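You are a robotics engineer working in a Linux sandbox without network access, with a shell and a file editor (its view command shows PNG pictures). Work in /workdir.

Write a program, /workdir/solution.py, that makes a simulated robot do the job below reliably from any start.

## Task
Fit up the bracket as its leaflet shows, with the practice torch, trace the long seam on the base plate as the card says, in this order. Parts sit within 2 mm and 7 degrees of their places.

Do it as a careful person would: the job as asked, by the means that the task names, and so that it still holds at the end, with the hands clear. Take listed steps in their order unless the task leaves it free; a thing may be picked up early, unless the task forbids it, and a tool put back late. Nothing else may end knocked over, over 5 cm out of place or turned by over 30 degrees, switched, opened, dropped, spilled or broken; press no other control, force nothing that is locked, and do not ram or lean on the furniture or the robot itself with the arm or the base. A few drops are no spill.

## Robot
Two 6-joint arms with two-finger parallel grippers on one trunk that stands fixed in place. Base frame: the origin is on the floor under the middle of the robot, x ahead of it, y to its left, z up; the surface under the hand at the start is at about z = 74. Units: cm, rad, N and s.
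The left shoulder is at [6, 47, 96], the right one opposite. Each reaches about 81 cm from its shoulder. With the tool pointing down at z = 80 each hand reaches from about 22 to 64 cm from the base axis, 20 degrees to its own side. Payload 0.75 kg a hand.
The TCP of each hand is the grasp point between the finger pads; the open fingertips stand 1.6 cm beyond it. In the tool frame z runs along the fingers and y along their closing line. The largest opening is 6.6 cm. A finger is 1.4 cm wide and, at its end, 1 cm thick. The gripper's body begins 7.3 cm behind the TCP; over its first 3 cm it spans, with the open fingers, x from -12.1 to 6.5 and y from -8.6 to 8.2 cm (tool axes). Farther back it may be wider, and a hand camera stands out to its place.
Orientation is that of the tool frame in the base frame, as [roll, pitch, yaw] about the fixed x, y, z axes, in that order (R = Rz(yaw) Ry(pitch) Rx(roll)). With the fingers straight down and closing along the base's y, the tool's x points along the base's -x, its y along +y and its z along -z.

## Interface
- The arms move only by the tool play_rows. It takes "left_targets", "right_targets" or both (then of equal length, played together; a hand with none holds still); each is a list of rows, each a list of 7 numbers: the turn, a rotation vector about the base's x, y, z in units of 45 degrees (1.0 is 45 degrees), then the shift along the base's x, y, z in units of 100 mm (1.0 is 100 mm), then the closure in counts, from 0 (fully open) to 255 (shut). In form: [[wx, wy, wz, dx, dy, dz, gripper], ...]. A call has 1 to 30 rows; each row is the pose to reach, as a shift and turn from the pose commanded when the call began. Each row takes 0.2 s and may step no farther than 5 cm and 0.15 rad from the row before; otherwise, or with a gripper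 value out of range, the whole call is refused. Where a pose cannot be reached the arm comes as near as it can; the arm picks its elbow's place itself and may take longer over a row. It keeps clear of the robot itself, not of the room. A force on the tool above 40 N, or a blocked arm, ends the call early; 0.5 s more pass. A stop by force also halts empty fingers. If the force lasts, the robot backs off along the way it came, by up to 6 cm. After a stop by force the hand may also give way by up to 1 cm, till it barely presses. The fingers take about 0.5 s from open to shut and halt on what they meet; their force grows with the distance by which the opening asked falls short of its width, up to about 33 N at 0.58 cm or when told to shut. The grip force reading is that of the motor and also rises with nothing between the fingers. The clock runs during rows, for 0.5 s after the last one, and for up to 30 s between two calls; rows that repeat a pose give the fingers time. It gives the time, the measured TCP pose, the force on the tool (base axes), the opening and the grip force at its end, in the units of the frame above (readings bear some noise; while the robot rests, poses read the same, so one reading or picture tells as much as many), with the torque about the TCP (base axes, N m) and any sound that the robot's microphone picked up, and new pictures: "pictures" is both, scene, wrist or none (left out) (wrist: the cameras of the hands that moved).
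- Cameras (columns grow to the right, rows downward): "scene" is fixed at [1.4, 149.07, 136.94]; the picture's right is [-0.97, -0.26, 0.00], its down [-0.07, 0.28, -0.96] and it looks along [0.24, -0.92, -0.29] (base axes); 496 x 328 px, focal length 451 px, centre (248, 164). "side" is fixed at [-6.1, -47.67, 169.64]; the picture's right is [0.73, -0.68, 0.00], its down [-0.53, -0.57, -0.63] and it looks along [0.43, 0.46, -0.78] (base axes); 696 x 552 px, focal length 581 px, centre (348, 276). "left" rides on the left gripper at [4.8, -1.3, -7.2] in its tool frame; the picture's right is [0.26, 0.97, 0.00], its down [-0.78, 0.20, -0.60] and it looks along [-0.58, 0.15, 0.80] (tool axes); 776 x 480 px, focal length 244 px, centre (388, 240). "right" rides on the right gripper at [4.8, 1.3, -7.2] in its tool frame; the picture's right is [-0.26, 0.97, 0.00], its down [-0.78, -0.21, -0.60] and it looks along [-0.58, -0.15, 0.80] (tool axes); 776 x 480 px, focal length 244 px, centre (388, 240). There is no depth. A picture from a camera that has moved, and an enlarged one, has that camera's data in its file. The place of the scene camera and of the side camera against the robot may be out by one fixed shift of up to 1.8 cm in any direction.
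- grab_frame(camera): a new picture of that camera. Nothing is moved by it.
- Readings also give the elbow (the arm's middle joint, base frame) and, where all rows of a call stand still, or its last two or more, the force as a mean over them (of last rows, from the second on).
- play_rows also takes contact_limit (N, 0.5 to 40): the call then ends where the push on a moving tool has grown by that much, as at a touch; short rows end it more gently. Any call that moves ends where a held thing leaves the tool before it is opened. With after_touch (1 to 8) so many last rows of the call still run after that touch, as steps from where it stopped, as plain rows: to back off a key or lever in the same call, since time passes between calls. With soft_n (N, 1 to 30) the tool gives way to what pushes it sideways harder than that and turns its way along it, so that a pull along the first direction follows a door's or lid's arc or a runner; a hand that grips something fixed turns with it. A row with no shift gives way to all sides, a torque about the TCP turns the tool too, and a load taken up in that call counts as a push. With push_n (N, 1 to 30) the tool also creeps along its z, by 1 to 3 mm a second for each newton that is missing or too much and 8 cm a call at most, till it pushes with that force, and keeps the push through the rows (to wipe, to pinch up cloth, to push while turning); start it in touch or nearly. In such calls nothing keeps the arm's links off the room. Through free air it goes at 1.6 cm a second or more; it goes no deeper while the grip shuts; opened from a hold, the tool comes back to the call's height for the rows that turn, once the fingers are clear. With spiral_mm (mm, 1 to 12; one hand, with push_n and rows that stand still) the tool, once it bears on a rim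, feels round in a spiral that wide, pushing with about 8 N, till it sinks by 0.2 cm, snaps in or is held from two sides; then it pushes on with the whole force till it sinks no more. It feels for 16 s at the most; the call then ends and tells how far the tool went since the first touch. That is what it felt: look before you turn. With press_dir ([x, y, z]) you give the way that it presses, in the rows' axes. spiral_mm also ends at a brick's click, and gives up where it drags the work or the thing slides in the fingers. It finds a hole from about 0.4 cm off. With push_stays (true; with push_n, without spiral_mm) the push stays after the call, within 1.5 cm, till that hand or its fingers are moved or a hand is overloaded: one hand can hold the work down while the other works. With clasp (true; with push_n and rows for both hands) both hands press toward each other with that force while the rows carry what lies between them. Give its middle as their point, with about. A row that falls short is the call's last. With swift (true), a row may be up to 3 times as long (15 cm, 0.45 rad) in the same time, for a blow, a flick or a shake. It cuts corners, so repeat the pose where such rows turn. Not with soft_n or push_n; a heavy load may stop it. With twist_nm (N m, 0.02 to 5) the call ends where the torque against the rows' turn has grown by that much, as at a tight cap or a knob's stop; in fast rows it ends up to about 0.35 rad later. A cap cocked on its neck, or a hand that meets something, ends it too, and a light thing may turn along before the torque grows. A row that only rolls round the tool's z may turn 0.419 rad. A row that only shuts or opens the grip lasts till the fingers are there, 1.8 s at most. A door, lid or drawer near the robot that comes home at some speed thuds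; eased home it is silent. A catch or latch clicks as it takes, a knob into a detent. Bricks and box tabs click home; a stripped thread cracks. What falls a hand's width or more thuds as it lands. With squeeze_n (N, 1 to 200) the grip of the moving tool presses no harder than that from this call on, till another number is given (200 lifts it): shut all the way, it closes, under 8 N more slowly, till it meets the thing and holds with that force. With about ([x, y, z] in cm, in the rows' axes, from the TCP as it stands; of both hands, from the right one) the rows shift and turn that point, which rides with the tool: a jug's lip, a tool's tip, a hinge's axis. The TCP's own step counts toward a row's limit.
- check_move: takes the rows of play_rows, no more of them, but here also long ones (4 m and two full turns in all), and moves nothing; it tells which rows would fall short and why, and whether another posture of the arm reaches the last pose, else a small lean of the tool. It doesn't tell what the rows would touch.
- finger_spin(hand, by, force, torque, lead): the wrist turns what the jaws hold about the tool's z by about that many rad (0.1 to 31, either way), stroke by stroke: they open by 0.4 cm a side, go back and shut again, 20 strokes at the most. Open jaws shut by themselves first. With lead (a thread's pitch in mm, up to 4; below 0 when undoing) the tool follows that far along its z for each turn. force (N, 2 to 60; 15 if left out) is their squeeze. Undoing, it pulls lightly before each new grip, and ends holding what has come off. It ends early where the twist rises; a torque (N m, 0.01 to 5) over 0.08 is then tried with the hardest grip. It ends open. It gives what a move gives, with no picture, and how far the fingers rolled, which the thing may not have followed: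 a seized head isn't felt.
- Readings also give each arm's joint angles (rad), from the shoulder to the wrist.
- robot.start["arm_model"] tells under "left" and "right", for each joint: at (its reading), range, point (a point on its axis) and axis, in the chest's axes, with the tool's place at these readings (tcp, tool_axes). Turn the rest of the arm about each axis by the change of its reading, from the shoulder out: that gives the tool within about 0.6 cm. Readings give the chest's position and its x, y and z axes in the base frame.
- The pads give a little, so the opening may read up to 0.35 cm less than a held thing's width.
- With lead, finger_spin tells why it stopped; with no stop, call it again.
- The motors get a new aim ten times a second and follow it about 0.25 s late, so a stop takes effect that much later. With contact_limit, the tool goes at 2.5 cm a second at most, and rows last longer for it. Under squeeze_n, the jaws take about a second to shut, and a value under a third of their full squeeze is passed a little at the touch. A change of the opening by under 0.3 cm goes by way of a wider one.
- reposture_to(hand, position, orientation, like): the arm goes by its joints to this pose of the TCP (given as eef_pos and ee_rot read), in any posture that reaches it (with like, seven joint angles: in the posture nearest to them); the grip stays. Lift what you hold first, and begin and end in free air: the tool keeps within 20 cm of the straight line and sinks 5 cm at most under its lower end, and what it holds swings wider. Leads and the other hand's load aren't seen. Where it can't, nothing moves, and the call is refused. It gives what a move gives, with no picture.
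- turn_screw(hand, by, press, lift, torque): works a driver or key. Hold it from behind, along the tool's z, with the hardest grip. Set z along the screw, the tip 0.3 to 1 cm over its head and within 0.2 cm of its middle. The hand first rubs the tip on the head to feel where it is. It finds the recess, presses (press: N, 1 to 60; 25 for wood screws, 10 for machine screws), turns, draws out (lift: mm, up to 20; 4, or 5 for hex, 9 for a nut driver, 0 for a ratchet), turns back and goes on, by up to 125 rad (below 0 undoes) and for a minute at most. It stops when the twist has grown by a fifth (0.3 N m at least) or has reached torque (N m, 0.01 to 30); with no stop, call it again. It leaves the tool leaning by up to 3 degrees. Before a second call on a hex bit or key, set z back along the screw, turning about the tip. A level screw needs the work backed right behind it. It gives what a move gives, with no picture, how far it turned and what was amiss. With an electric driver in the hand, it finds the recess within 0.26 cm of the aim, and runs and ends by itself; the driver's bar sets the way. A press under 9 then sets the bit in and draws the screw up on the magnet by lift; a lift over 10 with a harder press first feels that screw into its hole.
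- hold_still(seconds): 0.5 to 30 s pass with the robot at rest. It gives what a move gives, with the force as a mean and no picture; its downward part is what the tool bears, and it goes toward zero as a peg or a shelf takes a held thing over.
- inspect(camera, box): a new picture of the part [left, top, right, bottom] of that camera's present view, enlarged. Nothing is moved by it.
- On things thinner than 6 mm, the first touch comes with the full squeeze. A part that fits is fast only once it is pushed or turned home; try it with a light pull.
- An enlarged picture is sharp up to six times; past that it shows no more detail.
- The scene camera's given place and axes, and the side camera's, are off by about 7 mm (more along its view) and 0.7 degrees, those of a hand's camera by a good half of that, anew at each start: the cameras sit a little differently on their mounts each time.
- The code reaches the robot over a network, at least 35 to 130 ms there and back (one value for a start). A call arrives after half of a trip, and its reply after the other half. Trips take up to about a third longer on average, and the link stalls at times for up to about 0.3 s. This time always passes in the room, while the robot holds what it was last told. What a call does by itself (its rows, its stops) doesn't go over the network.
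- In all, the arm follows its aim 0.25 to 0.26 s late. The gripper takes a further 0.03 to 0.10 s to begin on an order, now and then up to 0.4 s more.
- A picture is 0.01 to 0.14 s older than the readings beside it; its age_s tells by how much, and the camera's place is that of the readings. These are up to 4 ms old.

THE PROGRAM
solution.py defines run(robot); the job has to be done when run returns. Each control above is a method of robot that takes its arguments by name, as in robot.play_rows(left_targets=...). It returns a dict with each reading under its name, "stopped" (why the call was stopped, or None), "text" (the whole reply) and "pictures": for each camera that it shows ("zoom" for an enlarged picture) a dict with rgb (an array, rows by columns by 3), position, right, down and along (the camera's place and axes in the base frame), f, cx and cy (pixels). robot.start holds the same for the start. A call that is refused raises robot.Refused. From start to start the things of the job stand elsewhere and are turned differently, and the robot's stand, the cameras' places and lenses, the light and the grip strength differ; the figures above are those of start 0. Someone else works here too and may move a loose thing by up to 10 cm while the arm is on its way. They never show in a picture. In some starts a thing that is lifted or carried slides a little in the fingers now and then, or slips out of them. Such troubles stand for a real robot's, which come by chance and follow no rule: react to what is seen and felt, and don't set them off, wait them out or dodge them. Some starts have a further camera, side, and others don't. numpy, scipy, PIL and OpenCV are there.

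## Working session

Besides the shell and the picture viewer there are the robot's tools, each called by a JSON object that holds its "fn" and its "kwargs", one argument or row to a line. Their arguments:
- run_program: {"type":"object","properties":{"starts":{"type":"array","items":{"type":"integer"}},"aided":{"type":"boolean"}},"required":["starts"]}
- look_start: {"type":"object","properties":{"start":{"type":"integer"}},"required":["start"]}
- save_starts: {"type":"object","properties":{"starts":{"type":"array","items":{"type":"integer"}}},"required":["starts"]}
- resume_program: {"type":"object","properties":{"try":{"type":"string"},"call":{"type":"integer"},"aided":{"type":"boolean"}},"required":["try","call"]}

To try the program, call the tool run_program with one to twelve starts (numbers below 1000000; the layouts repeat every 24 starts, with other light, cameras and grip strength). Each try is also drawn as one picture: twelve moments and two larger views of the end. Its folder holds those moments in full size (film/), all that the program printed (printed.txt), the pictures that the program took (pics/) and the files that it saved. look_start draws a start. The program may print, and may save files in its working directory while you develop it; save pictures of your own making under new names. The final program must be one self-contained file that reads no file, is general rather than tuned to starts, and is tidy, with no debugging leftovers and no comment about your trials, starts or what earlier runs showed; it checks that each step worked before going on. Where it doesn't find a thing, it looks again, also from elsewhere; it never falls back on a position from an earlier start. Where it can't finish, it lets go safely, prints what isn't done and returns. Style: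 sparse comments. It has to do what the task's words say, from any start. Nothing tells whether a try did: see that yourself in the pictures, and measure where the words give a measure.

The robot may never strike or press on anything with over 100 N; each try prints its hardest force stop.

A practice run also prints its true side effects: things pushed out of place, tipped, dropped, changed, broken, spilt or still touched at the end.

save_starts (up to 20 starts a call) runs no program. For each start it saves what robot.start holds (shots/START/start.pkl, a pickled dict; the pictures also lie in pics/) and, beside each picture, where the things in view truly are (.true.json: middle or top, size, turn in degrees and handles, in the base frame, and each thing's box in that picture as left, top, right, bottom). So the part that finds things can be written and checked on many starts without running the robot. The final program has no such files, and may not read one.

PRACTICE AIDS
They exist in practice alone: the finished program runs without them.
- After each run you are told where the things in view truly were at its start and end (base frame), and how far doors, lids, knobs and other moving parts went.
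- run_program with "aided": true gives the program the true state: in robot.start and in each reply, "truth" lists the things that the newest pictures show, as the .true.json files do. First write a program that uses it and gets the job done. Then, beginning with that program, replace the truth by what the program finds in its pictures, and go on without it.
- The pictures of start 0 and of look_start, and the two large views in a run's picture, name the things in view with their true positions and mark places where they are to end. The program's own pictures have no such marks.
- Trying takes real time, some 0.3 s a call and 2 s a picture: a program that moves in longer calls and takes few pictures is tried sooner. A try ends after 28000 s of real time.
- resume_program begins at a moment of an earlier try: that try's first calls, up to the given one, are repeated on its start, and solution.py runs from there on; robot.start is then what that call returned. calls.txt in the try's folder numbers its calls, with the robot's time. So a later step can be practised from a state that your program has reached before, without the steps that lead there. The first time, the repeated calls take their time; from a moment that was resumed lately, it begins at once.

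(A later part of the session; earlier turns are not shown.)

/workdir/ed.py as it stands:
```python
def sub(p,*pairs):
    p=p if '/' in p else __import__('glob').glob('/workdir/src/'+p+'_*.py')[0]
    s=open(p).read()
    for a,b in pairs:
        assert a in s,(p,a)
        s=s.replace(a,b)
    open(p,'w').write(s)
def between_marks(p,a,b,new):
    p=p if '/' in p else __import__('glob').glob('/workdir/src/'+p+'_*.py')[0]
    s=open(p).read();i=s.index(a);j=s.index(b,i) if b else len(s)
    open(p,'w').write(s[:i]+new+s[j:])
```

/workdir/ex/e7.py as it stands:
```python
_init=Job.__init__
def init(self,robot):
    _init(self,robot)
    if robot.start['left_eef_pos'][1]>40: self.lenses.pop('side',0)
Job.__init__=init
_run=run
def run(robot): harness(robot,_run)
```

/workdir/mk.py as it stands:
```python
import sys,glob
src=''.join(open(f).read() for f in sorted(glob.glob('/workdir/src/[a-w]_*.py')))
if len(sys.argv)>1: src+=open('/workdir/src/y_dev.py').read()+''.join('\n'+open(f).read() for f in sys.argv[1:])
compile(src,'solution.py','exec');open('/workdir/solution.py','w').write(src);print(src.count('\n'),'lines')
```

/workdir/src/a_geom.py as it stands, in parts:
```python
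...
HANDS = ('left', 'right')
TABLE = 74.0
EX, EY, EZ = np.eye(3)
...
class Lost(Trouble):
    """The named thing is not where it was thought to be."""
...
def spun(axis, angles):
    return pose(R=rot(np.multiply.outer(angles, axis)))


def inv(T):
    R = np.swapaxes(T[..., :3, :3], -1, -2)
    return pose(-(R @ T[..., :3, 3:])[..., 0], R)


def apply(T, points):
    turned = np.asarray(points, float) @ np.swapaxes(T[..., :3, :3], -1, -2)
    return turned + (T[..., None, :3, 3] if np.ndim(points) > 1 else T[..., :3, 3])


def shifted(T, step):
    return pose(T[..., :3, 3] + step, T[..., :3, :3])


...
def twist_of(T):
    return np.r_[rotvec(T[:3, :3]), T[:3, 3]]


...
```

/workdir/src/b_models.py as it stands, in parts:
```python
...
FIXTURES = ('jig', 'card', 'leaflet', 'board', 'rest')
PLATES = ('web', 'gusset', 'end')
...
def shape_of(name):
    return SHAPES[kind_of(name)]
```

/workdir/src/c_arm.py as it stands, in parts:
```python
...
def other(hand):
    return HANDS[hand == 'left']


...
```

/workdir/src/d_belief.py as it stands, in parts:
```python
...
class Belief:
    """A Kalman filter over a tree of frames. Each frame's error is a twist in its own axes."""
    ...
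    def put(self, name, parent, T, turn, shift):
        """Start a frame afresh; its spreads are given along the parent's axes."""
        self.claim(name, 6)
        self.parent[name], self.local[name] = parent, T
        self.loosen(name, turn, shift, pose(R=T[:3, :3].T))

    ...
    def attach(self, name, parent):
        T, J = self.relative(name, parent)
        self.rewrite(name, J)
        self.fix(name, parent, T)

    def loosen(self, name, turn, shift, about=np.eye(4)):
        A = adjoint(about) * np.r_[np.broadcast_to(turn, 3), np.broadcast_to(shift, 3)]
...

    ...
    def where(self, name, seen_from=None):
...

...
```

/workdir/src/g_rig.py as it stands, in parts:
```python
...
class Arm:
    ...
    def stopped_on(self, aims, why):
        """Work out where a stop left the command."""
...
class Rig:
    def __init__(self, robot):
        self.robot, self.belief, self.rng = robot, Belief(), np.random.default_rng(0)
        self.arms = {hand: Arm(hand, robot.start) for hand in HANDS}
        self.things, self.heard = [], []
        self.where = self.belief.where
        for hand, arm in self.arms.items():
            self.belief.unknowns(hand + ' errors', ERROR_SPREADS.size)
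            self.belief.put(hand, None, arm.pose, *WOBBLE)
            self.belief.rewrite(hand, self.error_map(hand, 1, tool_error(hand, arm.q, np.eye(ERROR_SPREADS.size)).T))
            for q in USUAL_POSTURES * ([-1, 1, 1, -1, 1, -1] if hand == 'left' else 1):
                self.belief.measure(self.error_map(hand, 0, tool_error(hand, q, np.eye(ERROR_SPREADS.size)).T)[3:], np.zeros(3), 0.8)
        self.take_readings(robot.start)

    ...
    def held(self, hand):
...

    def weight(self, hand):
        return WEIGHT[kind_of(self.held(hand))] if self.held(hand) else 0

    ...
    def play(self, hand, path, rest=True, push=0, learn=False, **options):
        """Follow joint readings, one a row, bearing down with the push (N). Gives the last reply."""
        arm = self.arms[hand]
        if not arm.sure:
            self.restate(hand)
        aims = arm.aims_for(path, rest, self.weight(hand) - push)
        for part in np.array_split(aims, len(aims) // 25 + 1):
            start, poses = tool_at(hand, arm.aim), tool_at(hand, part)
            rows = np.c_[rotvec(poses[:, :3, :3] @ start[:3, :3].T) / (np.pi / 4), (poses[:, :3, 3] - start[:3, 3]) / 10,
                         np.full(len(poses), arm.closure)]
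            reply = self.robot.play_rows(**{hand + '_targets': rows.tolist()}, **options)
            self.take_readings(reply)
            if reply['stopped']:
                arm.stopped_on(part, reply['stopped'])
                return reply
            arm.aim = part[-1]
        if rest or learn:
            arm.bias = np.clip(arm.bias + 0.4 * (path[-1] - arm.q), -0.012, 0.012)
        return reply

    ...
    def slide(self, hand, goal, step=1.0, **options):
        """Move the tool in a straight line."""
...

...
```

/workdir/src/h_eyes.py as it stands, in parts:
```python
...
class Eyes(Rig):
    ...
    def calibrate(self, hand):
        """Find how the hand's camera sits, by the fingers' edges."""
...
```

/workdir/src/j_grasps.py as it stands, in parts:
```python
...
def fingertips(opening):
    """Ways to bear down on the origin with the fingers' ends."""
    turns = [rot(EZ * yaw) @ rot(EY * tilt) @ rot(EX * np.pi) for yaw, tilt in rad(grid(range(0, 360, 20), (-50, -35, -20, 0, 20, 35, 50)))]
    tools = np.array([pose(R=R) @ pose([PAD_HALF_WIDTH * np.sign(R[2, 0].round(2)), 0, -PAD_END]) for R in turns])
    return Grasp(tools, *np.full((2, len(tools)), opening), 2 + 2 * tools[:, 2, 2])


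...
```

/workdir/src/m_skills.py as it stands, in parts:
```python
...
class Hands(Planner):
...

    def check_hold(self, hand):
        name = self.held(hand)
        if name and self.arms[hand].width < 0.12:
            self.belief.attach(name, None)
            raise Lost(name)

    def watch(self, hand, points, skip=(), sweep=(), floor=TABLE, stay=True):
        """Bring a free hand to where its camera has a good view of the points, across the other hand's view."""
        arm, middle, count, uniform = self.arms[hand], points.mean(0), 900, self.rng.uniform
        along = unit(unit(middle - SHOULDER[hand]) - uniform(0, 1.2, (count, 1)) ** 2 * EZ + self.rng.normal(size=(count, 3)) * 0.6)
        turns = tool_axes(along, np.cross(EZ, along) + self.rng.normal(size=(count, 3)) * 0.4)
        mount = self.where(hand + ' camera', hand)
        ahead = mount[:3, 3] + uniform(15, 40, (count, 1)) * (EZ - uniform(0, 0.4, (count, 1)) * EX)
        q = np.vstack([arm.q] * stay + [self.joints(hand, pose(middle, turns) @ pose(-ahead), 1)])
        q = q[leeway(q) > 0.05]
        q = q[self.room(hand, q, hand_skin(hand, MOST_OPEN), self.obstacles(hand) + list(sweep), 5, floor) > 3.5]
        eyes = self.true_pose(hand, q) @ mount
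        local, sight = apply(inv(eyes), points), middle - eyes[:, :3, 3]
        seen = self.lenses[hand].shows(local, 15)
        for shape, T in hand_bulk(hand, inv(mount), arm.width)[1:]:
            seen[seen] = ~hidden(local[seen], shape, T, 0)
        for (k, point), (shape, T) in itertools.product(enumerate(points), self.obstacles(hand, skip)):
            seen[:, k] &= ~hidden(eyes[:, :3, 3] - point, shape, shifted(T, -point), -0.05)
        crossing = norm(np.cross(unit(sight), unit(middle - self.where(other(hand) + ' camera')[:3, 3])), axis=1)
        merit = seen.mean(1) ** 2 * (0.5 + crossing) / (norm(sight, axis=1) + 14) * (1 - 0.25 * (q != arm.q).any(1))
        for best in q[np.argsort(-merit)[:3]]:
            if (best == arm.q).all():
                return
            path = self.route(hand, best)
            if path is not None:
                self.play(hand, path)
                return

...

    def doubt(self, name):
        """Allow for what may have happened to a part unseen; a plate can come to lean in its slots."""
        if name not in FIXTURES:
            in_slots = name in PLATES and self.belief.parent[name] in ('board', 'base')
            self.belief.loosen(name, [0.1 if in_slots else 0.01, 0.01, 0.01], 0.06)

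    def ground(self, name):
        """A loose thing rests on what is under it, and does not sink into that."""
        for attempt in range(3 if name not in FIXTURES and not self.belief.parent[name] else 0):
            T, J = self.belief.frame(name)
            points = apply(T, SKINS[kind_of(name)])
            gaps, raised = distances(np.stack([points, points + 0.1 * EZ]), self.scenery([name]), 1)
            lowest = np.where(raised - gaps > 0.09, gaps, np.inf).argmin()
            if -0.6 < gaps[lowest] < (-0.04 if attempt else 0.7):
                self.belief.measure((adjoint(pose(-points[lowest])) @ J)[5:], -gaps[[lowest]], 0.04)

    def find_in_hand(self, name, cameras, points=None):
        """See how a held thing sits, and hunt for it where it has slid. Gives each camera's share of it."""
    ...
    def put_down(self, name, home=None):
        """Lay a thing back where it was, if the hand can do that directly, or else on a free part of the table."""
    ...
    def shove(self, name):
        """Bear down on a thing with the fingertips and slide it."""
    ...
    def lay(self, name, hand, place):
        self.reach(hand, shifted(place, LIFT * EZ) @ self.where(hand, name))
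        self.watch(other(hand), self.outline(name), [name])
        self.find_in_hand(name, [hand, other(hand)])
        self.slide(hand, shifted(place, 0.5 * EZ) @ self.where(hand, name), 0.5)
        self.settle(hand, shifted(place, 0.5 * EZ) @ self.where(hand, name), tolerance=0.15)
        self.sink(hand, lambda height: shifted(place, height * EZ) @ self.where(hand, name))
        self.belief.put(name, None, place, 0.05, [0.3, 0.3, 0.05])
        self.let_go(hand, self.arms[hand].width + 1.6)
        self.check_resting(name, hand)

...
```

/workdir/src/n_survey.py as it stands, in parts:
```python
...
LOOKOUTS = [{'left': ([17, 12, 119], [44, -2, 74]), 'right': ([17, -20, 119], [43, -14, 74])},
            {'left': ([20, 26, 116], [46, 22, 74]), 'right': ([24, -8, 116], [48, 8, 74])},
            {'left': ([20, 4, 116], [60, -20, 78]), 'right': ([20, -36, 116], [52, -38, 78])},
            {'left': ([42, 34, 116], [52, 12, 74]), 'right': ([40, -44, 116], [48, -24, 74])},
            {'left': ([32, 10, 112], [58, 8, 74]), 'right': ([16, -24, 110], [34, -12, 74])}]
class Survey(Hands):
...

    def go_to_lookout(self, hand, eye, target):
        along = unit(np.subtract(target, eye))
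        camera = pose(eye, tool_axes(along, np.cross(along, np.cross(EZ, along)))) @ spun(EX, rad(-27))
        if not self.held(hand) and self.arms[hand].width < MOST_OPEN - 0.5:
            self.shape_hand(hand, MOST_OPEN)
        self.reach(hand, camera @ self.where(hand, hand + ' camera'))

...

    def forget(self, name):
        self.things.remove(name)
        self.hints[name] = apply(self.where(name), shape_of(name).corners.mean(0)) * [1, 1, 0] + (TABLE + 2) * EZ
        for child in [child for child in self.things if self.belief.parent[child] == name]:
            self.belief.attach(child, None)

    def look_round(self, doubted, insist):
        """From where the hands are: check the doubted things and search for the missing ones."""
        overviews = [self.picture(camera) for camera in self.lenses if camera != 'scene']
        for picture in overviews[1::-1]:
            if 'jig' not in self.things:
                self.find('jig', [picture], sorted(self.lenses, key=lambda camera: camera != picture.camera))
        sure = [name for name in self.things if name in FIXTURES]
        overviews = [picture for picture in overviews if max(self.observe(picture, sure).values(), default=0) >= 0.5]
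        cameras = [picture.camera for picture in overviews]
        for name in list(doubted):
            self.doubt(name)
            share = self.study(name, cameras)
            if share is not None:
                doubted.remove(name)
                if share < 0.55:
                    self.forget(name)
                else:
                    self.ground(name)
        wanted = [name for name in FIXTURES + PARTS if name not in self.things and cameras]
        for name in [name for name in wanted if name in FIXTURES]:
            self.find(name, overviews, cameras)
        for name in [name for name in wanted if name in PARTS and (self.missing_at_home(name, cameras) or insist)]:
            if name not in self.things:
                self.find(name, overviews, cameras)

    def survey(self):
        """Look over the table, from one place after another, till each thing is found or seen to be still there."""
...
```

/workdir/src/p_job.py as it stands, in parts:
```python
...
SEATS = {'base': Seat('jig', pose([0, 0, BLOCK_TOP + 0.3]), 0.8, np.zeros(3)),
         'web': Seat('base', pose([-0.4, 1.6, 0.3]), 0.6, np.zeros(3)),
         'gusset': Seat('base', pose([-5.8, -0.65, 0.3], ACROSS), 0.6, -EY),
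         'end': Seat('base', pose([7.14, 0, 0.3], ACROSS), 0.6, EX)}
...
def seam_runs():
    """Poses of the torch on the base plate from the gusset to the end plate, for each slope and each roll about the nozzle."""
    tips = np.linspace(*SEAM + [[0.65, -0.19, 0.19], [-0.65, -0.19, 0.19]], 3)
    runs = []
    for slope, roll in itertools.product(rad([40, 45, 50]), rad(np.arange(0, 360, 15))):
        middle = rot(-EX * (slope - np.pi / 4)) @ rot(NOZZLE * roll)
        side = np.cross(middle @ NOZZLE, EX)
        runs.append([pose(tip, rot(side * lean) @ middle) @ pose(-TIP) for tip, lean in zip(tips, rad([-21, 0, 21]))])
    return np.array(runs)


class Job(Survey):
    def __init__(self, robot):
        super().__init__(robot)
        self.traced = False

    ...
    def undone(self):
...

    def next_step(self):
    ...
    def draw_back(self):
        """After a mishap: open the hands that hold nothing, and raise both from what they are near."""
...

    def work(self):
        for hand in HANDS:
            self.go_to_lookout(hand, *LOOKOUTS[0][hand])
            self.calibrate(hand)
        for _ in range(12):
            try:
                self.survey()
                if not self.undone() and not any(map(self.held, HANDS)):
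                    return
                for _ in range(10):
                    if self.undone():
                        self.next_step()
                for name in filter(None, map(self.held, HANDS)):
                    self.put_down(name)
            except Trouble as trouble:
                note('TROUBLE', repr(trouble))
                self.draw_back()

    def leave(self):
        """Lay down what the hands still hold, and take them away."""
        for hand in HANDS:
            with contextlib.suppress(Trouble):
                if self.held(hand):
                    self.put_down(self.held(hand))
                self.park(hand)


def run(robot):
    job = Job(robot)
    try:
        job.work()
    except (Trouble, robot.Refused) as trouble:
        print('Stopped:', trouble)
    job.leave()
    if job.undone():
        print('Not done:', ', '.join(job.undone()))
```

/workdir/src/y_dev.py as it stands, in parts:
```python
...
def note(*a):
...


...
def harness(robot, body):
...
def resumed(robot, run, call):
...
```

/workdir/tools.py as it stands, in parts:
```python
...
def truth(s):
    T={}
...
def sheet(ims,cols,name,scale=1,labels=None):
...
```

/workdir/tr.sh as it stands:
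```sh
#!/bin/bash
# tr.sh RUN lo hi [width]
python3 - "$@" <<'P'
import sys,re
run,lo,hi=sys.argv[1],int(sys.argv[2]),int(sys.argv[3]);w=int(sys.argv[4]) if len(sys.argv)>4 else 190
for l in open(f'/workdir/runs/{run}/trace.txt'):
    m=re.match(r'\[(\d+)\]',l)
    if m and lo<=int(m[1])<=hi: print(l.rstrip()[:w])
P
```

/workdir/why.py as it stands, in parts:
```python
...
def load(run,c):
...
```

```bash
cd /workdir && python3 - <<'E'
from ed import *
sub('j',("(-50, -35, -20, 0, 20, 35, 50)","(-62, -50, -35, -20, 0, 20, 35, 50, 62)"))
between_marks('n','    def forget','    def look_round','')
between_marks('n','    def __init__','    def go_to_lookout','')
sub('g',("self.things, self.heard = [], []","self.things, self.hints, self.heard = [], {}, []"),
("""    def weight(self, hand):""","""    def forget(self, name):
        \"\"\"Count a thing as missing, and note where it was last.\"\"\"
        self.things.remove(name)
        self.hints[name] = apply(self.where(name), shape_of(name).corners.mean(0)) * [1, 1, 0] + (TABLE + 2) * EZ
        for thing in [name] + [child for child in self.things if self.belief.parent[child] == name]:
            self.belief.attach(thing, None)

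    def check_hold(self, hand, why=''):
        name = self.held(hand)
        if name and (self.arms[hand].width < 0.12 or 'left the tool' in why):
            self.forget(name)
            raise Lost(name)

    def weight(self, hand):"""),
("""                arm.stopped_on(part, reply['stopped'])
""","""                arm.stopped_on(part, reply['stopped'])
                self.check_hold(hand, reply['stopped'])
"""))
between_marks('m','    def check_hold','    def watch','')
sub('m',("""        self.find_in_hand(name, [hand, other(hand)])
        self.slide(hand, shifted(place, 0.5""","""        with contextlib.suppress(Lost):
            self.find_in_hand(name, [hand, other(hand)])
        self.slide(hand, shifted(place, 0.5"""))
between_marks('p','    def work','    def leave','''    def empty_hands(self):
        for name in filter(None, map(self.held, HANDS)):
            self.put_down(name)

    def work(self):
        troubles = []
        for _ in range(20):
            try:
                self.survey()
                if not self.undone() and not any(map(self.held, HANDS)):
                    return
                if troubles[-2:] == troubles[-1:] * 2 != []:
                    self.empty_hands()
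                for _ in range(10):
                    if self.undone():
                        self.next_step()
                self.empty_hands()
            except Trouble as trouble:
                note('TROUBLE', repr(trouble))
                troubles.append(str(trouble))
                if troubles[-5:] == troubles[-1:] * 5:
                    raise
                self.draw_back()

''')
sub('p',("""    try:
        job.work()""","""    try:
        for hand in HANDS:
            job.go_to_lookout(hand, *LOOKOUTS[0][hand])
            job.calibrate(hand)
        job.work()"""))
E
cat > ex/e8.py <<'E'
def body(robot):
    r=resumed(robot,'028_start5',435)
    r.shove('end')
    r.next_step()
def run(robot): harness(robot,body)
E
python3 mk.py ex/e8.py; ./tr.sh 028_start1 425 475 150 | grep -v "settle\|sink"
```

```text
2458 lines
[426] travel left [37.06 10.   93.26] tilt 59 q[-0.52  0.62  1.41 -0.97  1.54  0.15]
[428] see right x1.0 leaflet:0.90/0.14 board:0.89/0.09 torch:0.47/0.00
[428] see left x1.0 jig:0.66/0.07 card:0.97/0.08 leaflet:0.86/0.10 board:0.91/0.07 base:0.63/0.07 web:0.51/0.21 end:0.89/0.07 gusset:0.68/0.09 torch:0
[428] hunt torch ['torch'] [np.float64(0.7461847272005352), np.float64(0.7955466300271697)] (6.7s)
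[428] hunted torch {'right': np.float64(0.46945459761112), 'left': np.float64(0.31771457736675446)} [np.float64(0.7461847272005352), np.float64(0.7955
[429] slide left miss [ 0.03 -0.13  0.14] F[ 2.4 -2.2  0. ]
[431] see left x1.0 jig:0.62/0.08 card:0.94/0.10 leaflet:0.86/0.08 board:0.90/0.06 base:0.64/0.08 web:0.55/0.09 end:0.90/0.08 gusset:0.68/0.07 torch:0
[431] see right x1.0 leaflet:0.91/0.07 board:0.89/0.03 torch:0.79/0.02
[432] slide left miss [-0.04  0.19 -0.07] F[-0.3  0.8 -0.4]
[435] grip left 0.0 -> 3.0 F[ 0.8 -2.  -0.3]
[438] grip right 5.2 -> 5.23 F[-0.8 -0.9 -0.5]
[439] slide right miss [ 0.    0.06 -0.58] F[ 0.   0.7 -1.2]
[441] see left x1.0 jig:0.64/0.05 leaflet:0.89/0.07 board:0.92/0.04 base:0.63/0.05 web:0.61/0.05 gusset:0.62/0.05 torch:0.71/0.04 pin 1:0.88/0.04
[441] see right x1.0 leaflet:0.90/0.05 board:0.92/0.05 torch:0.80/0.07
[441] plan torch 0.3 finish left w3.0 cinf z[-0.   -0.71 -0.7 ] p[ 0.    4.96 -0.49] (2.6s)
[443] travel right [ 33.95 -40.38 110.16] tilt 20 q[ 0.25 -0.45  1.9   0.    1.35  0.  ]
[445] travel left [31.93 -7.04 80.95] tilt 32 q[-1.03  0.75  1.39 -0.53  0.57  0.89]
[446] watch right dist 19
[448] see left x1.0 jig:0.64/0.14 leaflet:0.90/0.20 board:0.94/0.14 base:0.74/0.14 torch:0.70/0.02 pin 1:0.93/0.14 rest:0.63/0.14
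[448] see right x1.0 jig:0.81/0.13 leaflet:0.97/0.20 board:0.81/0.13 base:0.81/0.13 web:0.64/0.14 gusset:0.87/0.13 torch:0.87/0.14 pin 1:0.90/0.13
[449] slide left miss [-0.09 -0.01  0.02] F[ 1.4 -1.2 -5.1]
[450] slide left miss [ 0.15 -0.08  0.32] F[-1.   2.7 -1.5]
[451] slide left miss [ 0.08  0.01 -0.1 ] F[-2.3  4.1  2.3]
[453] grip left 4.6 -> 4.56 F[ 0.6 -0.5  0. ]
[454] slide left miss [ 0.14 -0.05  0.01] F[ 1.6 -2.   0.3]
[456] see left x1.0 jig:0.59/0.07 card:0.69/0.11 leaflet:0.93/0.09 board:0.89/0.03 base:0.81/0.07 torch:0.78/0.06 pin 1:0.93/0.06 rest:0.69/0.09
[456] see right x1.0 jig:0.79/0.07 leaflet:0.98/0.12 board:0.82/0.04 base:0.80/0.07 web:0.67/0.08 gusset:0.83/0.06 torch:0.88/0.05 pin 1:0.89/0.06
[456] STEP web
[457] grip right 4.3 -> 4.28 F[-0.3 -1.3  0.4]
[459] travel right [ 58.1  -27.82  85.75] tilt 30 q[0.18 0.76 1.15 0.6  1.19 1.55]
[460] see right x1.4 jig:0.83/0.10 card:0.94/0.12 leaflet:0.98/0.15 board:0.83/0.10 base:0.82/0.10 web:0.59/0.22 end:0.84/0.10 gusset:0.73/0.09 torch:
[461] slide right miss [ 0.02 -0.    0.12] F[0.8 1.3 0.7]
[462] see right x1.4 jig:0.81/0.02 card:0.93/0.05 leaflet:0.98/0.06 board:0.82/0.01 base:0.83/0.02 web:0.59/0.03 end:0.87/0.02 gusset:0.76/0.02 torch:
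[463] slide right miss [0.01 0.02 0.01] F[ 0.1 -1.6 -0.2]
[464] grip right 0.0 -> 0.49 F[ 2.1  1.2 -0.1]
[466] grip right 4.3 -> 4.29 F[-1.2 -0.1 -0.5]
[467] slide right miss [ 0.04  0.06 -0.15] F[ 1.4  0.1 -0.3]
[469] see left x3.4 jig:0.77/0.04 card:0.85/0.07 base:0.81/0.04 pin 1:0.65/0.02 rest:0.66/0.08
[469] see right x1.6 jig:0.80/0.04 card:0.96/0.03 base:0.83/0.04 web:0.72/0.12 end:0.88/0.06 gusset:0.82/0.15 pin 0:0.86/0.03
[469] STEP seam
[469] plan torch 0.8 pick right w3.0 c0.8 z[ 0. -0. -1.] p[ 0.    2.   -0.15] (3.0s)
[470] grip right 4.6 -> 4.67 F[ 2.9  0.4 -1.2]
[472] travel left [ 34.26  39.21 110.21] tilt 19 q[-0.25 -0.45  1.9   0.    1.35  0.  ]
[475] travel right [ 31.93 -11.    81.37] tilt 13 q[ 0.87  0.45  1.82  0.26  0.71 -0.85]
```

{"fn": "resume_program", "kwargs": {
  "try": "028_start5",
  "call": 435
}}

```text
start 5: the program ran to its end; ended at 853 s after 5 calls; force stops 0; side effects: none; picture: runs/029_start5/film.png
truly, at the start (base frame, cm): base plate middle [37.1, -11.8, 74.8], turned -137.0 degrees; web plate middle [56.8, 14.0, 77.9], turned -92.0 degrees; small gusset middle [46.5, 17.6, 77.5], turned -2.0 degrees; end plate middle [46.7, 11.2, 78.2], turned -2.0 degrees; red lock pin middle [51.6, 29.1, 76.2], turned 76.0 degrees; red lock pin middle [54.9, -19.2, 77.2], turned 72.0 degrees; practice torch middle [37.8, -22.6, 75.8], turned 121.0 degrees; cream parts board middle [44.9, 14.4, 75.7], turned -92.0 degrees
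truly, at the end (base frame, cm): base plate middle [51.6, -14.0, 77.1], turned -90.0 degrees; web plate middle [53.3, -13.4, 80.7], turned -90.0 degrees; small gusset middle [51.0, -8.2, 79.7], turned 0.0 degrees; end plate middle [53.4, 9.6, 77.8], turned 86.0 degrees; red lock pin middle [51.6, -4.3, 77.6], turned 135.0 degrees; red lock pin middle [51.6, -23.7, 77.6], turned 128.0 degrees; practice torch middle [57.1, -40.6, 75.5], turned 129.0 degrees; cream parts board middle [44.9, 14.4, 75.7], turned -92.0 degrees; leaflet middle [80.1, 8.5, 87.3], turned -95.0 degrees
truly, parts that move: teal mailer left inner wall turns from 90 (shut) to 0 (open) degrees: -0 at the start, -0 to -0 on the way, -0 at the end; teal mailer left wall top turns from 90 (shut) to 0 (open) degrees: -0 at the start, -0 to -0 on the way, -0 at the end; teal mailer left outer wall turns from 90 (shut) to 0 (open) degrees: -0 at the start, -0 to -0 on the way, -0 at the end; teal mailer left lid wing turns from 90 (shut) to 0 (open) degrees: 0 at the start, 0 to 0 on the way, 0 at the end; teal mailer left back ear turns from 90 (shut) to 0 (open) degrees: 0 at the start, 0 to 0 on the way, 0 at the end; teal mailer left front ear turns from 90 (shut) to 0 (open) degrees: -0 at the start, -0 to -0 on the way, -0 at the end; teal mailer lid turns from 90 (shut) to 0 (open) degrees: -0 at the start, -0 to -0 on the way, -0 at the end
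ion.py", line 2456, in body
    r.shove('end')
    ~~~~~~~^^^^^^^
  File "solution.py", line 1814, in shove
    raise Lost(name)
<run_path>.Lost: end
```

```bash
cd /workdir && ./tr.sh 028_start1 360 425 400 | grep -v "settle\|sink" | sed -E 's/(jig|card|leaflet|board|rest|pin .):[0-9.\/]+ ?//g' | cut -c1-140; ./tr.sh 028_start1 505 530 400 | grep -v "settle\|sink" | sed -E 's/(jig|card|leaflet|board|rest|pin .):[0-9.\/]+ ?//g' | cut -c1-140
```

```text
[360] slide right miss [-0.02 -0.01  0.05] F[-2.4 -1.3  0.1]
[361] slide right miss [0.05 0.03 0.25] F[-6.4 -3.2  5.3]
[363] see right x1.4 base:0.83/0.01 web:0.87/0.01 end:0.78/0.03 
[363] see left x3.2 base:0.86/0.02 web:0.77/0.02 end:0.71/0.03 gusset:0.94/0.02 
[363] down [-0.04  0.02  0.02] 0.025602639083380486 [-6.4 -3.2  5.3]
[365] grip right 2.0 -> 2.02 F[ 0.1  0.5 -0.7]
[366] slide right miss [-0.01 -0.07 -0.14] F[ 0.8  0.2 -0.5]
[368] see right x1.8 base:0.85/0.07 web:0.85/0.07 end:0.82/0.12 
[368] see left x3.2 base:0.86/0.04 web:0.78/0.04 end:0.83/0.05 gusset:0.94/0.04 
[370] see left x2.3 base:0.86/0.01 web:0.78/0.02 end:0.87/0.04 gusset:0.66/0.09 
[370] see right x1.4 base:0.82/0.03 web:0.90/0.02 end:0.76/0.02 gusset:0.73/0.02 
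[370] seated [0.01 0.01 0.01 0.06 0.06 0.  ]
[370] STEP seam
[370] plan torch 2.7 pick right w3.5 c1.0 z[1. 0. 0.] p[-0.45  2.    0.  ] (2.7s)
[371] grip right 5.1 -> 5.1 F[ 0.5 -0.7 -0.1]
[373] travel right [ 40.73 -31.11  79.87] tilt 0 q[ 0.42  0.41  1.94  0.04  0.81 -0.11]
[374] see right x1.0 base:0.91/0.10 web:0.87/0.09 end:0.86/0.12 gusset:0.77/0.09 torch:0.87/0.14 
[375] slide right miss [0.02 0.07 0.04] F[0.4 1.4 0.2]
[376] see right x1.0 base:0.90/0.02 web:0.92/0.02 end:0.87/0.02 gusset:0.72/0.02 torch:0.88/0.01 
[377] slide right miss [ 0.06 -0.03 -0.03] F[ 1.2  0.1 -0.4]
[378] slide right miss [-0.12 -0.02 -0.05] F[-0.2 -0.2  0.6]
[379] grip right 0.0 -> 3.58 F[ 0.  -0.4 -0.9]
[380] slide right miss [0.12 0.05 0.19] F[-0.1 -0.8 -4.4]
[381] see right x1.0 base:0.91/0.05 web:0.92/0.05 gusset:0.75/0.05 torch:0.83/0.18 
[381] plan torch 1.2 finish right w3.6 cinf z[1. 0. 0.] p[-0.03  2.08 -0.01] (1.9s)
[383] travel left [ 34.26  39.39 110.28] tilt 19 q[-0.25 -0.45  1.9   0.    1.35  0.  ]
[385] travel right [ 44.51 -23.28  94.11] tilt 68 q[0.2  0.77 1.2  1.   1.9  0.87]
[387] watch left dist 25
[388] see right x1.0 base:0.57/0.12 torch:0.81/0.03
[389] see left x1.0 base:0.72/0.03 web:0.90/0.03 end:0.92/0.03 gusset:0.76/0.02 torch:0.79/0.18 
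[391] see right x2.8 base:0.77/0.06 torch:0.65/0.06
[391] see left x2.8 base:0.72/0.01 web:0.77/0.01 end:0.92/0.01 gusset:0.67/0.01 torch:0.76/0.03 
[391] tip [-3.04 -2.31  3.51]
[392] slide right miss [-0.03  0.04  0.05] F[ 0.7 -0.7 -2.7]
[394] see right x2.8 base:0.81/0.06 torch:0.65/0.03
[394] see left x3.0 base:0.69/0.02 web:0.79/0.02 end:0.91/0.03 gusset:0.68/0.02 torch:0.73/0.06 
[394] tip [-4.21 -0.32  1.69]
[395] slide right miss [0.03 0.03 0.13] F[ 1.3  0.3 -3.7]
[397] see right x2.8 base:0.93/0.05 torch:0.70/0.04
[397] see left x3.0 base:0.72/0.01 web:0.80/0.01 end:0.91/0.01 gusset:0.68/0.01 torch:0.72/0.07 
[397] tip [-4.66  0.68  1.09]
[399] slide right miss [-0.02 -0.03 -0.02] F[ 7.6  1.9 -0.3]
[401] see right x2.8 base:0.95/0.04 torch:0.70/0.02
[401] see left x3.1 base:0.67/0.05 web:0.80/0.05 end:0.93/0.06 gusset:0.67/0.04 torch:0.74/0.05 
[401] tip [-4.95  1.16  0.47]
[404] see right x2.8 base:0.93/0.08 torch:0.70/0.00
[404] see left x3.1 base:0.65/0.03 web:0.75/0.03 end:0.92/0.04 gusset:0.70/0.03 torch:0.70/0.07 
[404] tip [-1.79  1.08  0.58]
[407] see right x2.8 base:0.92/0.07 end:0.85/0.08 torch:0.69/0.01
[407] see left x3.3 base:0.65/0.02 web:0.72/0.02 end:0.90/0.03 gusset:0.71/0.01 torch:0.74/0.01 
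[407] tip [1.52 1.11 0.55]
[410] see right x2.8 base:0.84/0.01 end:0.79/0.02 torch:0.74/0.01
[410] see left x3.5 base:0.65/0.03 web:0.73/0.04 end:0.87/0.04 gusset:0.78/0.03 torch:0.76/0.03 
[410] tip [4.98 1.22 0.58]
[413] see right x2.8 base:0.82/0.04 end:0.85/0.04 torch:0.73/0.02 
[413] see left x3.6 base:0.65/0.02 web:0.79/0.03 end:0.88/0.02 gusset:0.98/0.02 torch:0.75/0.07 
[413] tip [6.26 1.17 0.55]
[414] slide right miss [-0.01 -0.01  0.04] F[-1.9 -0.8 -3.7]
[414] misses [0.25 0.39 0.35 0.31 0.31]
[416] see right x2.5 torch:0.73/0.01
[416] see left x2.6 base:0.63/0.00 web:0.68/0.00 end:0.89/0.01 gusset:0.73/0.01 torch:0.82/0.06 
[416] bead 1.0 1.0
[418] see left x2.2 base:0.60/0.01 web:0.60/0.06 end:0.90/0.01 gusset:0.77/0.04 torch:0.74/0.02 
[418] see right x1.8 web:0.33/0.06 torch:0.68/0.05 
[418] plan torch 7.9 pass left w3.0 c2.0 z[ 0.   -0.71 -0.71] p[ 0.    5.04 -0.5 ] (5.3s)
[418] plan torch 4.3 pass left w3.0 c2.0 z[ 0.   -0.71 -0.71] p[ 0.    5.04 -0.5 ] (4.4s)
[420] travel left [ 34.21  39.3  110.1 ] tilt 19 q[-0.25 -0.45  1.9   0.    1.35  0.  ]
[423] travel right [35.53  4.75 89.86] tilt 35 q[ 0.97  0.58  1.38  0.42  0.66 -0.94] (1.0s)
[424] grip left 4.6 -> 4.61 F[-0.2 -0.6 -0.6]
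[506] see right x3.6 base:0.76/0.04 web:0.83/0.05 gusset:0.80/0.04 torch:0.58/0.03
[506] see left x5.3 base:0.78/0.02 web:0.66/0.02 end:0.92/0.02 gusset:0.67/0.02 torch:0.76/0.05 
[506] tip [-4.82  1.16  0.46]
[509] see right x3.6 base:0.70/0.07 web:0.83/0.08 torch:0.57/0.04
[509] see left x5.3 base:0.79/0.01 web:0.66/0.01 end:0.86/0.01 gusset:0.68/0.01 torch:0.72/0.04 
[509] tip [-1.8   1.2   0.49]
[512] see right x3.6 base:0.71/0.07 web:0.76/0.07 end:0.76/0.06 torch:0.60/0.03
[512] see left x5.5 base:0.82/0.04 web:0.66/0.04 end:0.84/0.04 gusset:0.68/0.04 torch:0.68/0.03 
[512] tip [1.53 1.2  0.53]
[515] see right x3.6 base:0.59/0.04 web:0.76/0.04 end:0.81/0.04 torch:0.62/0.02 
[515] see left x5.7 base:0.85/0.04 web:0.85/0.04 end:0.82/0.04 gusset:0.80/0.03 torch:0.67/0.05 
[515] tip [5.09 1.25 0.59]
[518] see right x3.6 web:0.76/0.09 end:0.85/0.09 torch:0.62/0.03 
[518] see left x5.8 base:0.85/0.01 web:0.86/0.02 end:0.86/0.01 gusset:0.96/0.01 torch:0.70/0.03
[518] tip [6.39 1.09 0.57]
[519] slide right miss [ 0.01  0.04 -0.04] F[ 1.9  2.4 -3.1]
[519] misses [0.25 0.24 0.27 0.3  0.38]
[521] see right x3.2 web:0.79/0.03 end:0.89/0.03 torch:0.62/0.00
[521] see left x4.4 base:0.78/0.05 web:0.69/0.05 end:0.87/0.05 gusset:0.71/0.05 torch:0.69/0.03 
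[524] watch left dist 40
[525] see left x4.7 base:0.79/0.07 web:0.55/0.07 end:0.93/0.07 gusset:0.72/0.08 torch:0.79/0.08 
[525] bead 0.0 0.0
[527] see left x3.9 base:0.77/0.01 web:0.79/0.20 end:0.94/0.03 gusset:0.75/0.01 torch:0.74/0.02 
[527] see right x2.5 web:0.74/0.08 end:0.91/0.02 torch:0.66/0.01
[527] plan torch 0.0 finish right w3.0 cinf z[ 0.  0. -1.] p[-0.04  1.97 -0.16]
[529] travel right [32.04 -9.97 80.39] tilt 13 q[ 0.88  0.49  1.8   0.27  0.7  -0.84]
```

```bash
cd /workdir && cat ov.py; cd runs/028_start1; python3 - <<'E'
import sys;sys.path.insert(0,'/workdir')
from tools import *
ims=[cv2.imread(f)[...,::-1] for f in ['o0413_left.jpg','o0418_left.jpg','o0525_left.jpg','o0527_left.jpg']]
sheet(ims,2,'/tmp/a.png')
E
```

```text
import sys,glob
from tools import *
d=glob.glob(f'/workdir/runs/{sys.argv[1]}*')[0];lo,hi=int(sys.argv[2]),int(sys.argv[3])
fs=[f for f in sorted(glob.glob(d+'/o*.jpg')) if lo<=int(f.split('/')[-1][1:5])<=hi and (len(sys.argv)<6 or sys.argv[5] in f)]
ims=[cv2.imread(f)[...,::-1] for f in fs][:20]
cols=min(len(ims),2 if len(ims)<=4 else 3 if len(ims)<=9 else 4)
sheet(ims,cols,'/tmp/a.png',float(sys.argv[4]) if len(sys.argv)>4 else min(1,1800/776/cols));print(len(fs))
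```

View /tmp/a.png

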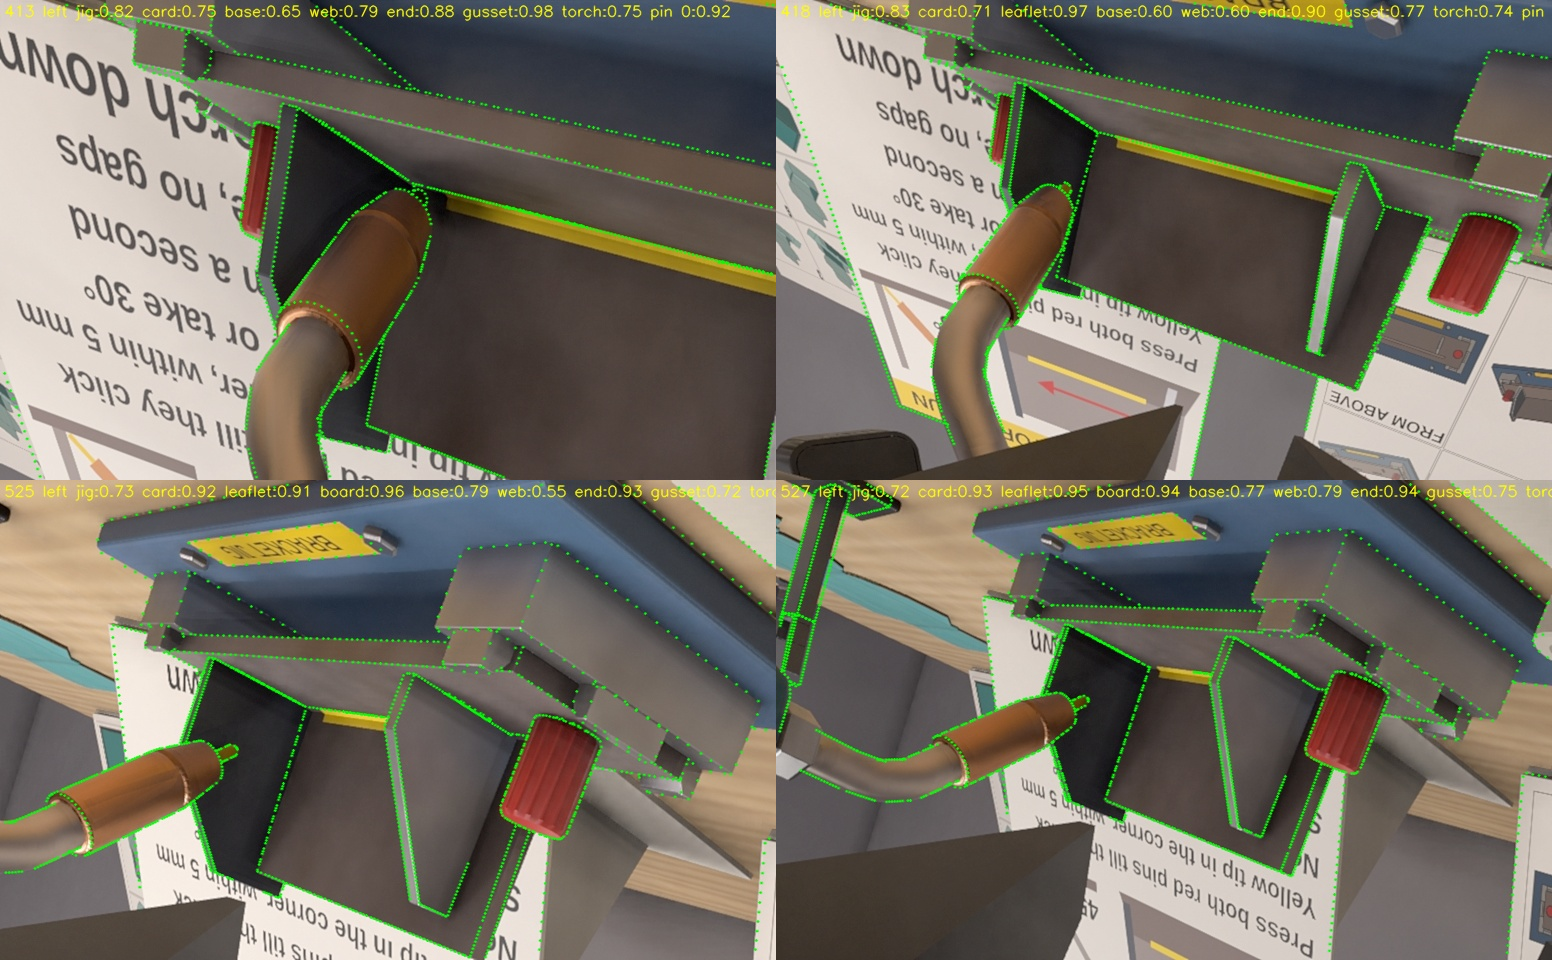

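```bash
cd /workdir && python3 - <<'E'
from dv import *
S=pickle.load(open('runs/028_start1/states.pkl','rb'))
last=None
for c in sorted(S):
    if c<275: continue
    b=Belief();b.__dict__.update(S[c]['belief'])
    if b.parent['web']!='base': continue
    t=twist_of(inv(SEATS['web'].pose)@b.where('web','base'))
    if last is None or abs(t-last)[:3].max()>0.012 or abs(t-last)[3:].max()>0.03: print(c,np.degrees(t[:3]).round(1),t[3:]);last=t
E
grep -n "truly, at the end" -r runs/028_start1/*.txt | head -2; cat src/d_belief.py
```

```text
275 [0. 0. 0.] [-0.05  0.05 -0.01]
376 [ 0.  -0.   0.1] [-0.03  0.08 -0.01]
418 [ 7.3 -0.  -0.3] [-0.08  0.07  0.03]
428 [ 5.8  0.  -1.3] [-0.01  0.21  0.02]
456 [ 5.5  0.  -1.3] [0.01 0.25 0.04]
462 [4.5 0.  0.1] [-0.01  0.05  0.03]
469 [0.3 0.5 0.4] [ 0.03  0.02 -0.09]
489 [-2.4  0.5  0.3] [ 0.02 -0.24  0.02]
491 [-2.7  0.2  0.3] [ 0.01 -0.27 -0.01]
515 [-2.9  0.2  0.3] [-0.02 -0.3  -0.  ]
527 [-1.   0.2  0.4] [-0.11 -0.1  -0.  ]
541 [-0.9  0.2  0.4] [-0.06 -0.06  0.  ]
542 [-0.7  0.3  0.3] [-0.02 -0.02  0.  ]
551 [-0.2  0.3  0.3] [ 0.    0.02 -0.  ]
565 [-0.6  0.1  0.1] [ 0.03  0.03 -0.03]


# ---------------------------------------------------------------- what is known, and how well

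class Belief:
    """A Kalman filter over a tree of frames. Each frame's error is a twist in its own axes."""

    def __init__(self):
        self.parent, self.local, self.span, self.values = {}, {}, {}, {}
        self.P = np.zeros((0, 0))

    def saved(self):
        return copy.deepcopy(vars(self))

    def restore(self, state):
        vars(self).update(copy.deepcopy(state))

    def claim(self, name, size):
        if name not in self.span:
            self.span[name] = slice(len(self.P), len(self.P) + size)
            self.P = np.pad(self.P, (0, size))
        span = self.span[name]
        self.P[span] = self.P[:, span] = 0
        return span

    def put(self, name, parent, T, turn, shift):
        """Start a frame afresh; its spreads are given along the parent's axes."""
        self.claim(name, 6)
        self.parent[name], self.local[name] = parent, T
        self.loosen(name, turn, shift, pose(R=T[:3, :3].T))

    def fix(self, name, parent, T):
        self.parent[name], self.local[name] = parent, T

    def unknowns(self, name, size):
        span = self.claim(name, size)
        self.P[span, span], self.values[name] = np.eye(size), np.zeros(size)

    def rewrite(self, name, J):
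        """The frame's error becomes J times the present errors."""
        span, rows = self.span[name], J @ self.P
        self.P[span], self.P[:, span] = rows, rows.T
        self.P[span, span] = rows @ J.T

    def attach(self, name, parent):
        T, J = self.relative(name, parent)
        self.rewrite(name, J)
        self.fix(name, parent, T)

    def loosen(self, name, turn, shift, about=np.eye(4)):
        A = adjoint(about) * np.r_[np.broadcast_to(turn, 3), np.broadcast_to(shift, 3)]
        self.P[self.span[name], self.span[name]] += A @ A.T

    def frame(self, name, step=None):
        """The pose of a frame, and the base-frame twist that each error gives it."""
        if name is None:
            return np.eye(4), np.zeros((6, len(self.P)))
        T, J = self.frame(self.parent[name], step)
        T = T @ self.local[name]
        if name in self.span:
            if step is not None:
                T = T @ nudge(step[self.span[name]])
            J[:, self.span[name]] += adjoint(T)
        return T, J

    def where(self, name, seen_from=None):
        return inv(self.frame(seen_from)[0]) @ self.frame(name)[0]

    def relative(self, name, seen_from, step=None):
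        (A, JA), (B, JB) = self.frame(seen_from, step), self.frame(name, step)
        return inv(A) @ B, adjoint(inv(B)) @ (JB - JA)

    def gain(self, H, info):
        PH = self.P @ H.T
        return PH @ np.linalg.solve(np.eye(len(H)) + info @ H @ PH, np.eye(len(H)))

    def accept(self, step, H, info):
        self.P -= self.gain(H, info) @ info @ H @ self.P
        self.P = (self.P + self.P.T) / 2
        for name, span in self.span.items():
            if name in self.values:
                self.values[name] += step[span]
            else:
                self.local[name] = self.local[name] @ nudge(step[span])

    def measure(self, H, miss, spread):
        info = np.diag(np.broadcast_to(spread, len(H)) ** -2.0)
        self.accept(self.gain(H, info) @ info @ miss, H, info)

    def spread(self, name, seen_from, point=(0, 0, 0)):
        """Covariance of a point of one frame, as seen from another, in the first one's axes."""
        H = (adjoint(pose(-np.asarray(point, float))) @ self.relative(name, seen_from)[1])[3:]
        return H @ self.P @ H.T
```

```bash
cd /workdir && python3 - <<'E'
from ed import *
between_marks('m','    def doubt','    def ground','''    def doubt(self, name):
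        """Allow for what may have happened to a part unseen. A plate in its slots keeps its foot, but can come to lean."""
        if name in PLATES and self.belief.parent[name] in ('board', 'base'):
            home = self.placed[name].pose if name in self.placed else self.belief.local[name]
            off = twist_of(inv(home) @ self.belief.local[name])
            if name in self.placed and abs(off[1:] * [8, 8, 1, 1, 1.5]).max() < 0.3:
                self.belief.put(name, 'base', home @ spun(EX, off[0]), 0.003, 0.02)
            self.belief.loosen(name, [0.1, 0.003, 0.003], 0.04)
        elif name not in FIXTURES:
            self.belief.loosen(name, 0.01, 0.06)

''')
sub('p',("[[0.65, -0.19, 0.19], [-0.65, -0.19, 0.19]]","[[0.65, -0.24, 0.14], [-0.65, -0.24, 0.14]]"))
E
python3 mk.py ex/e7.py
```

```text
2465 lines
```

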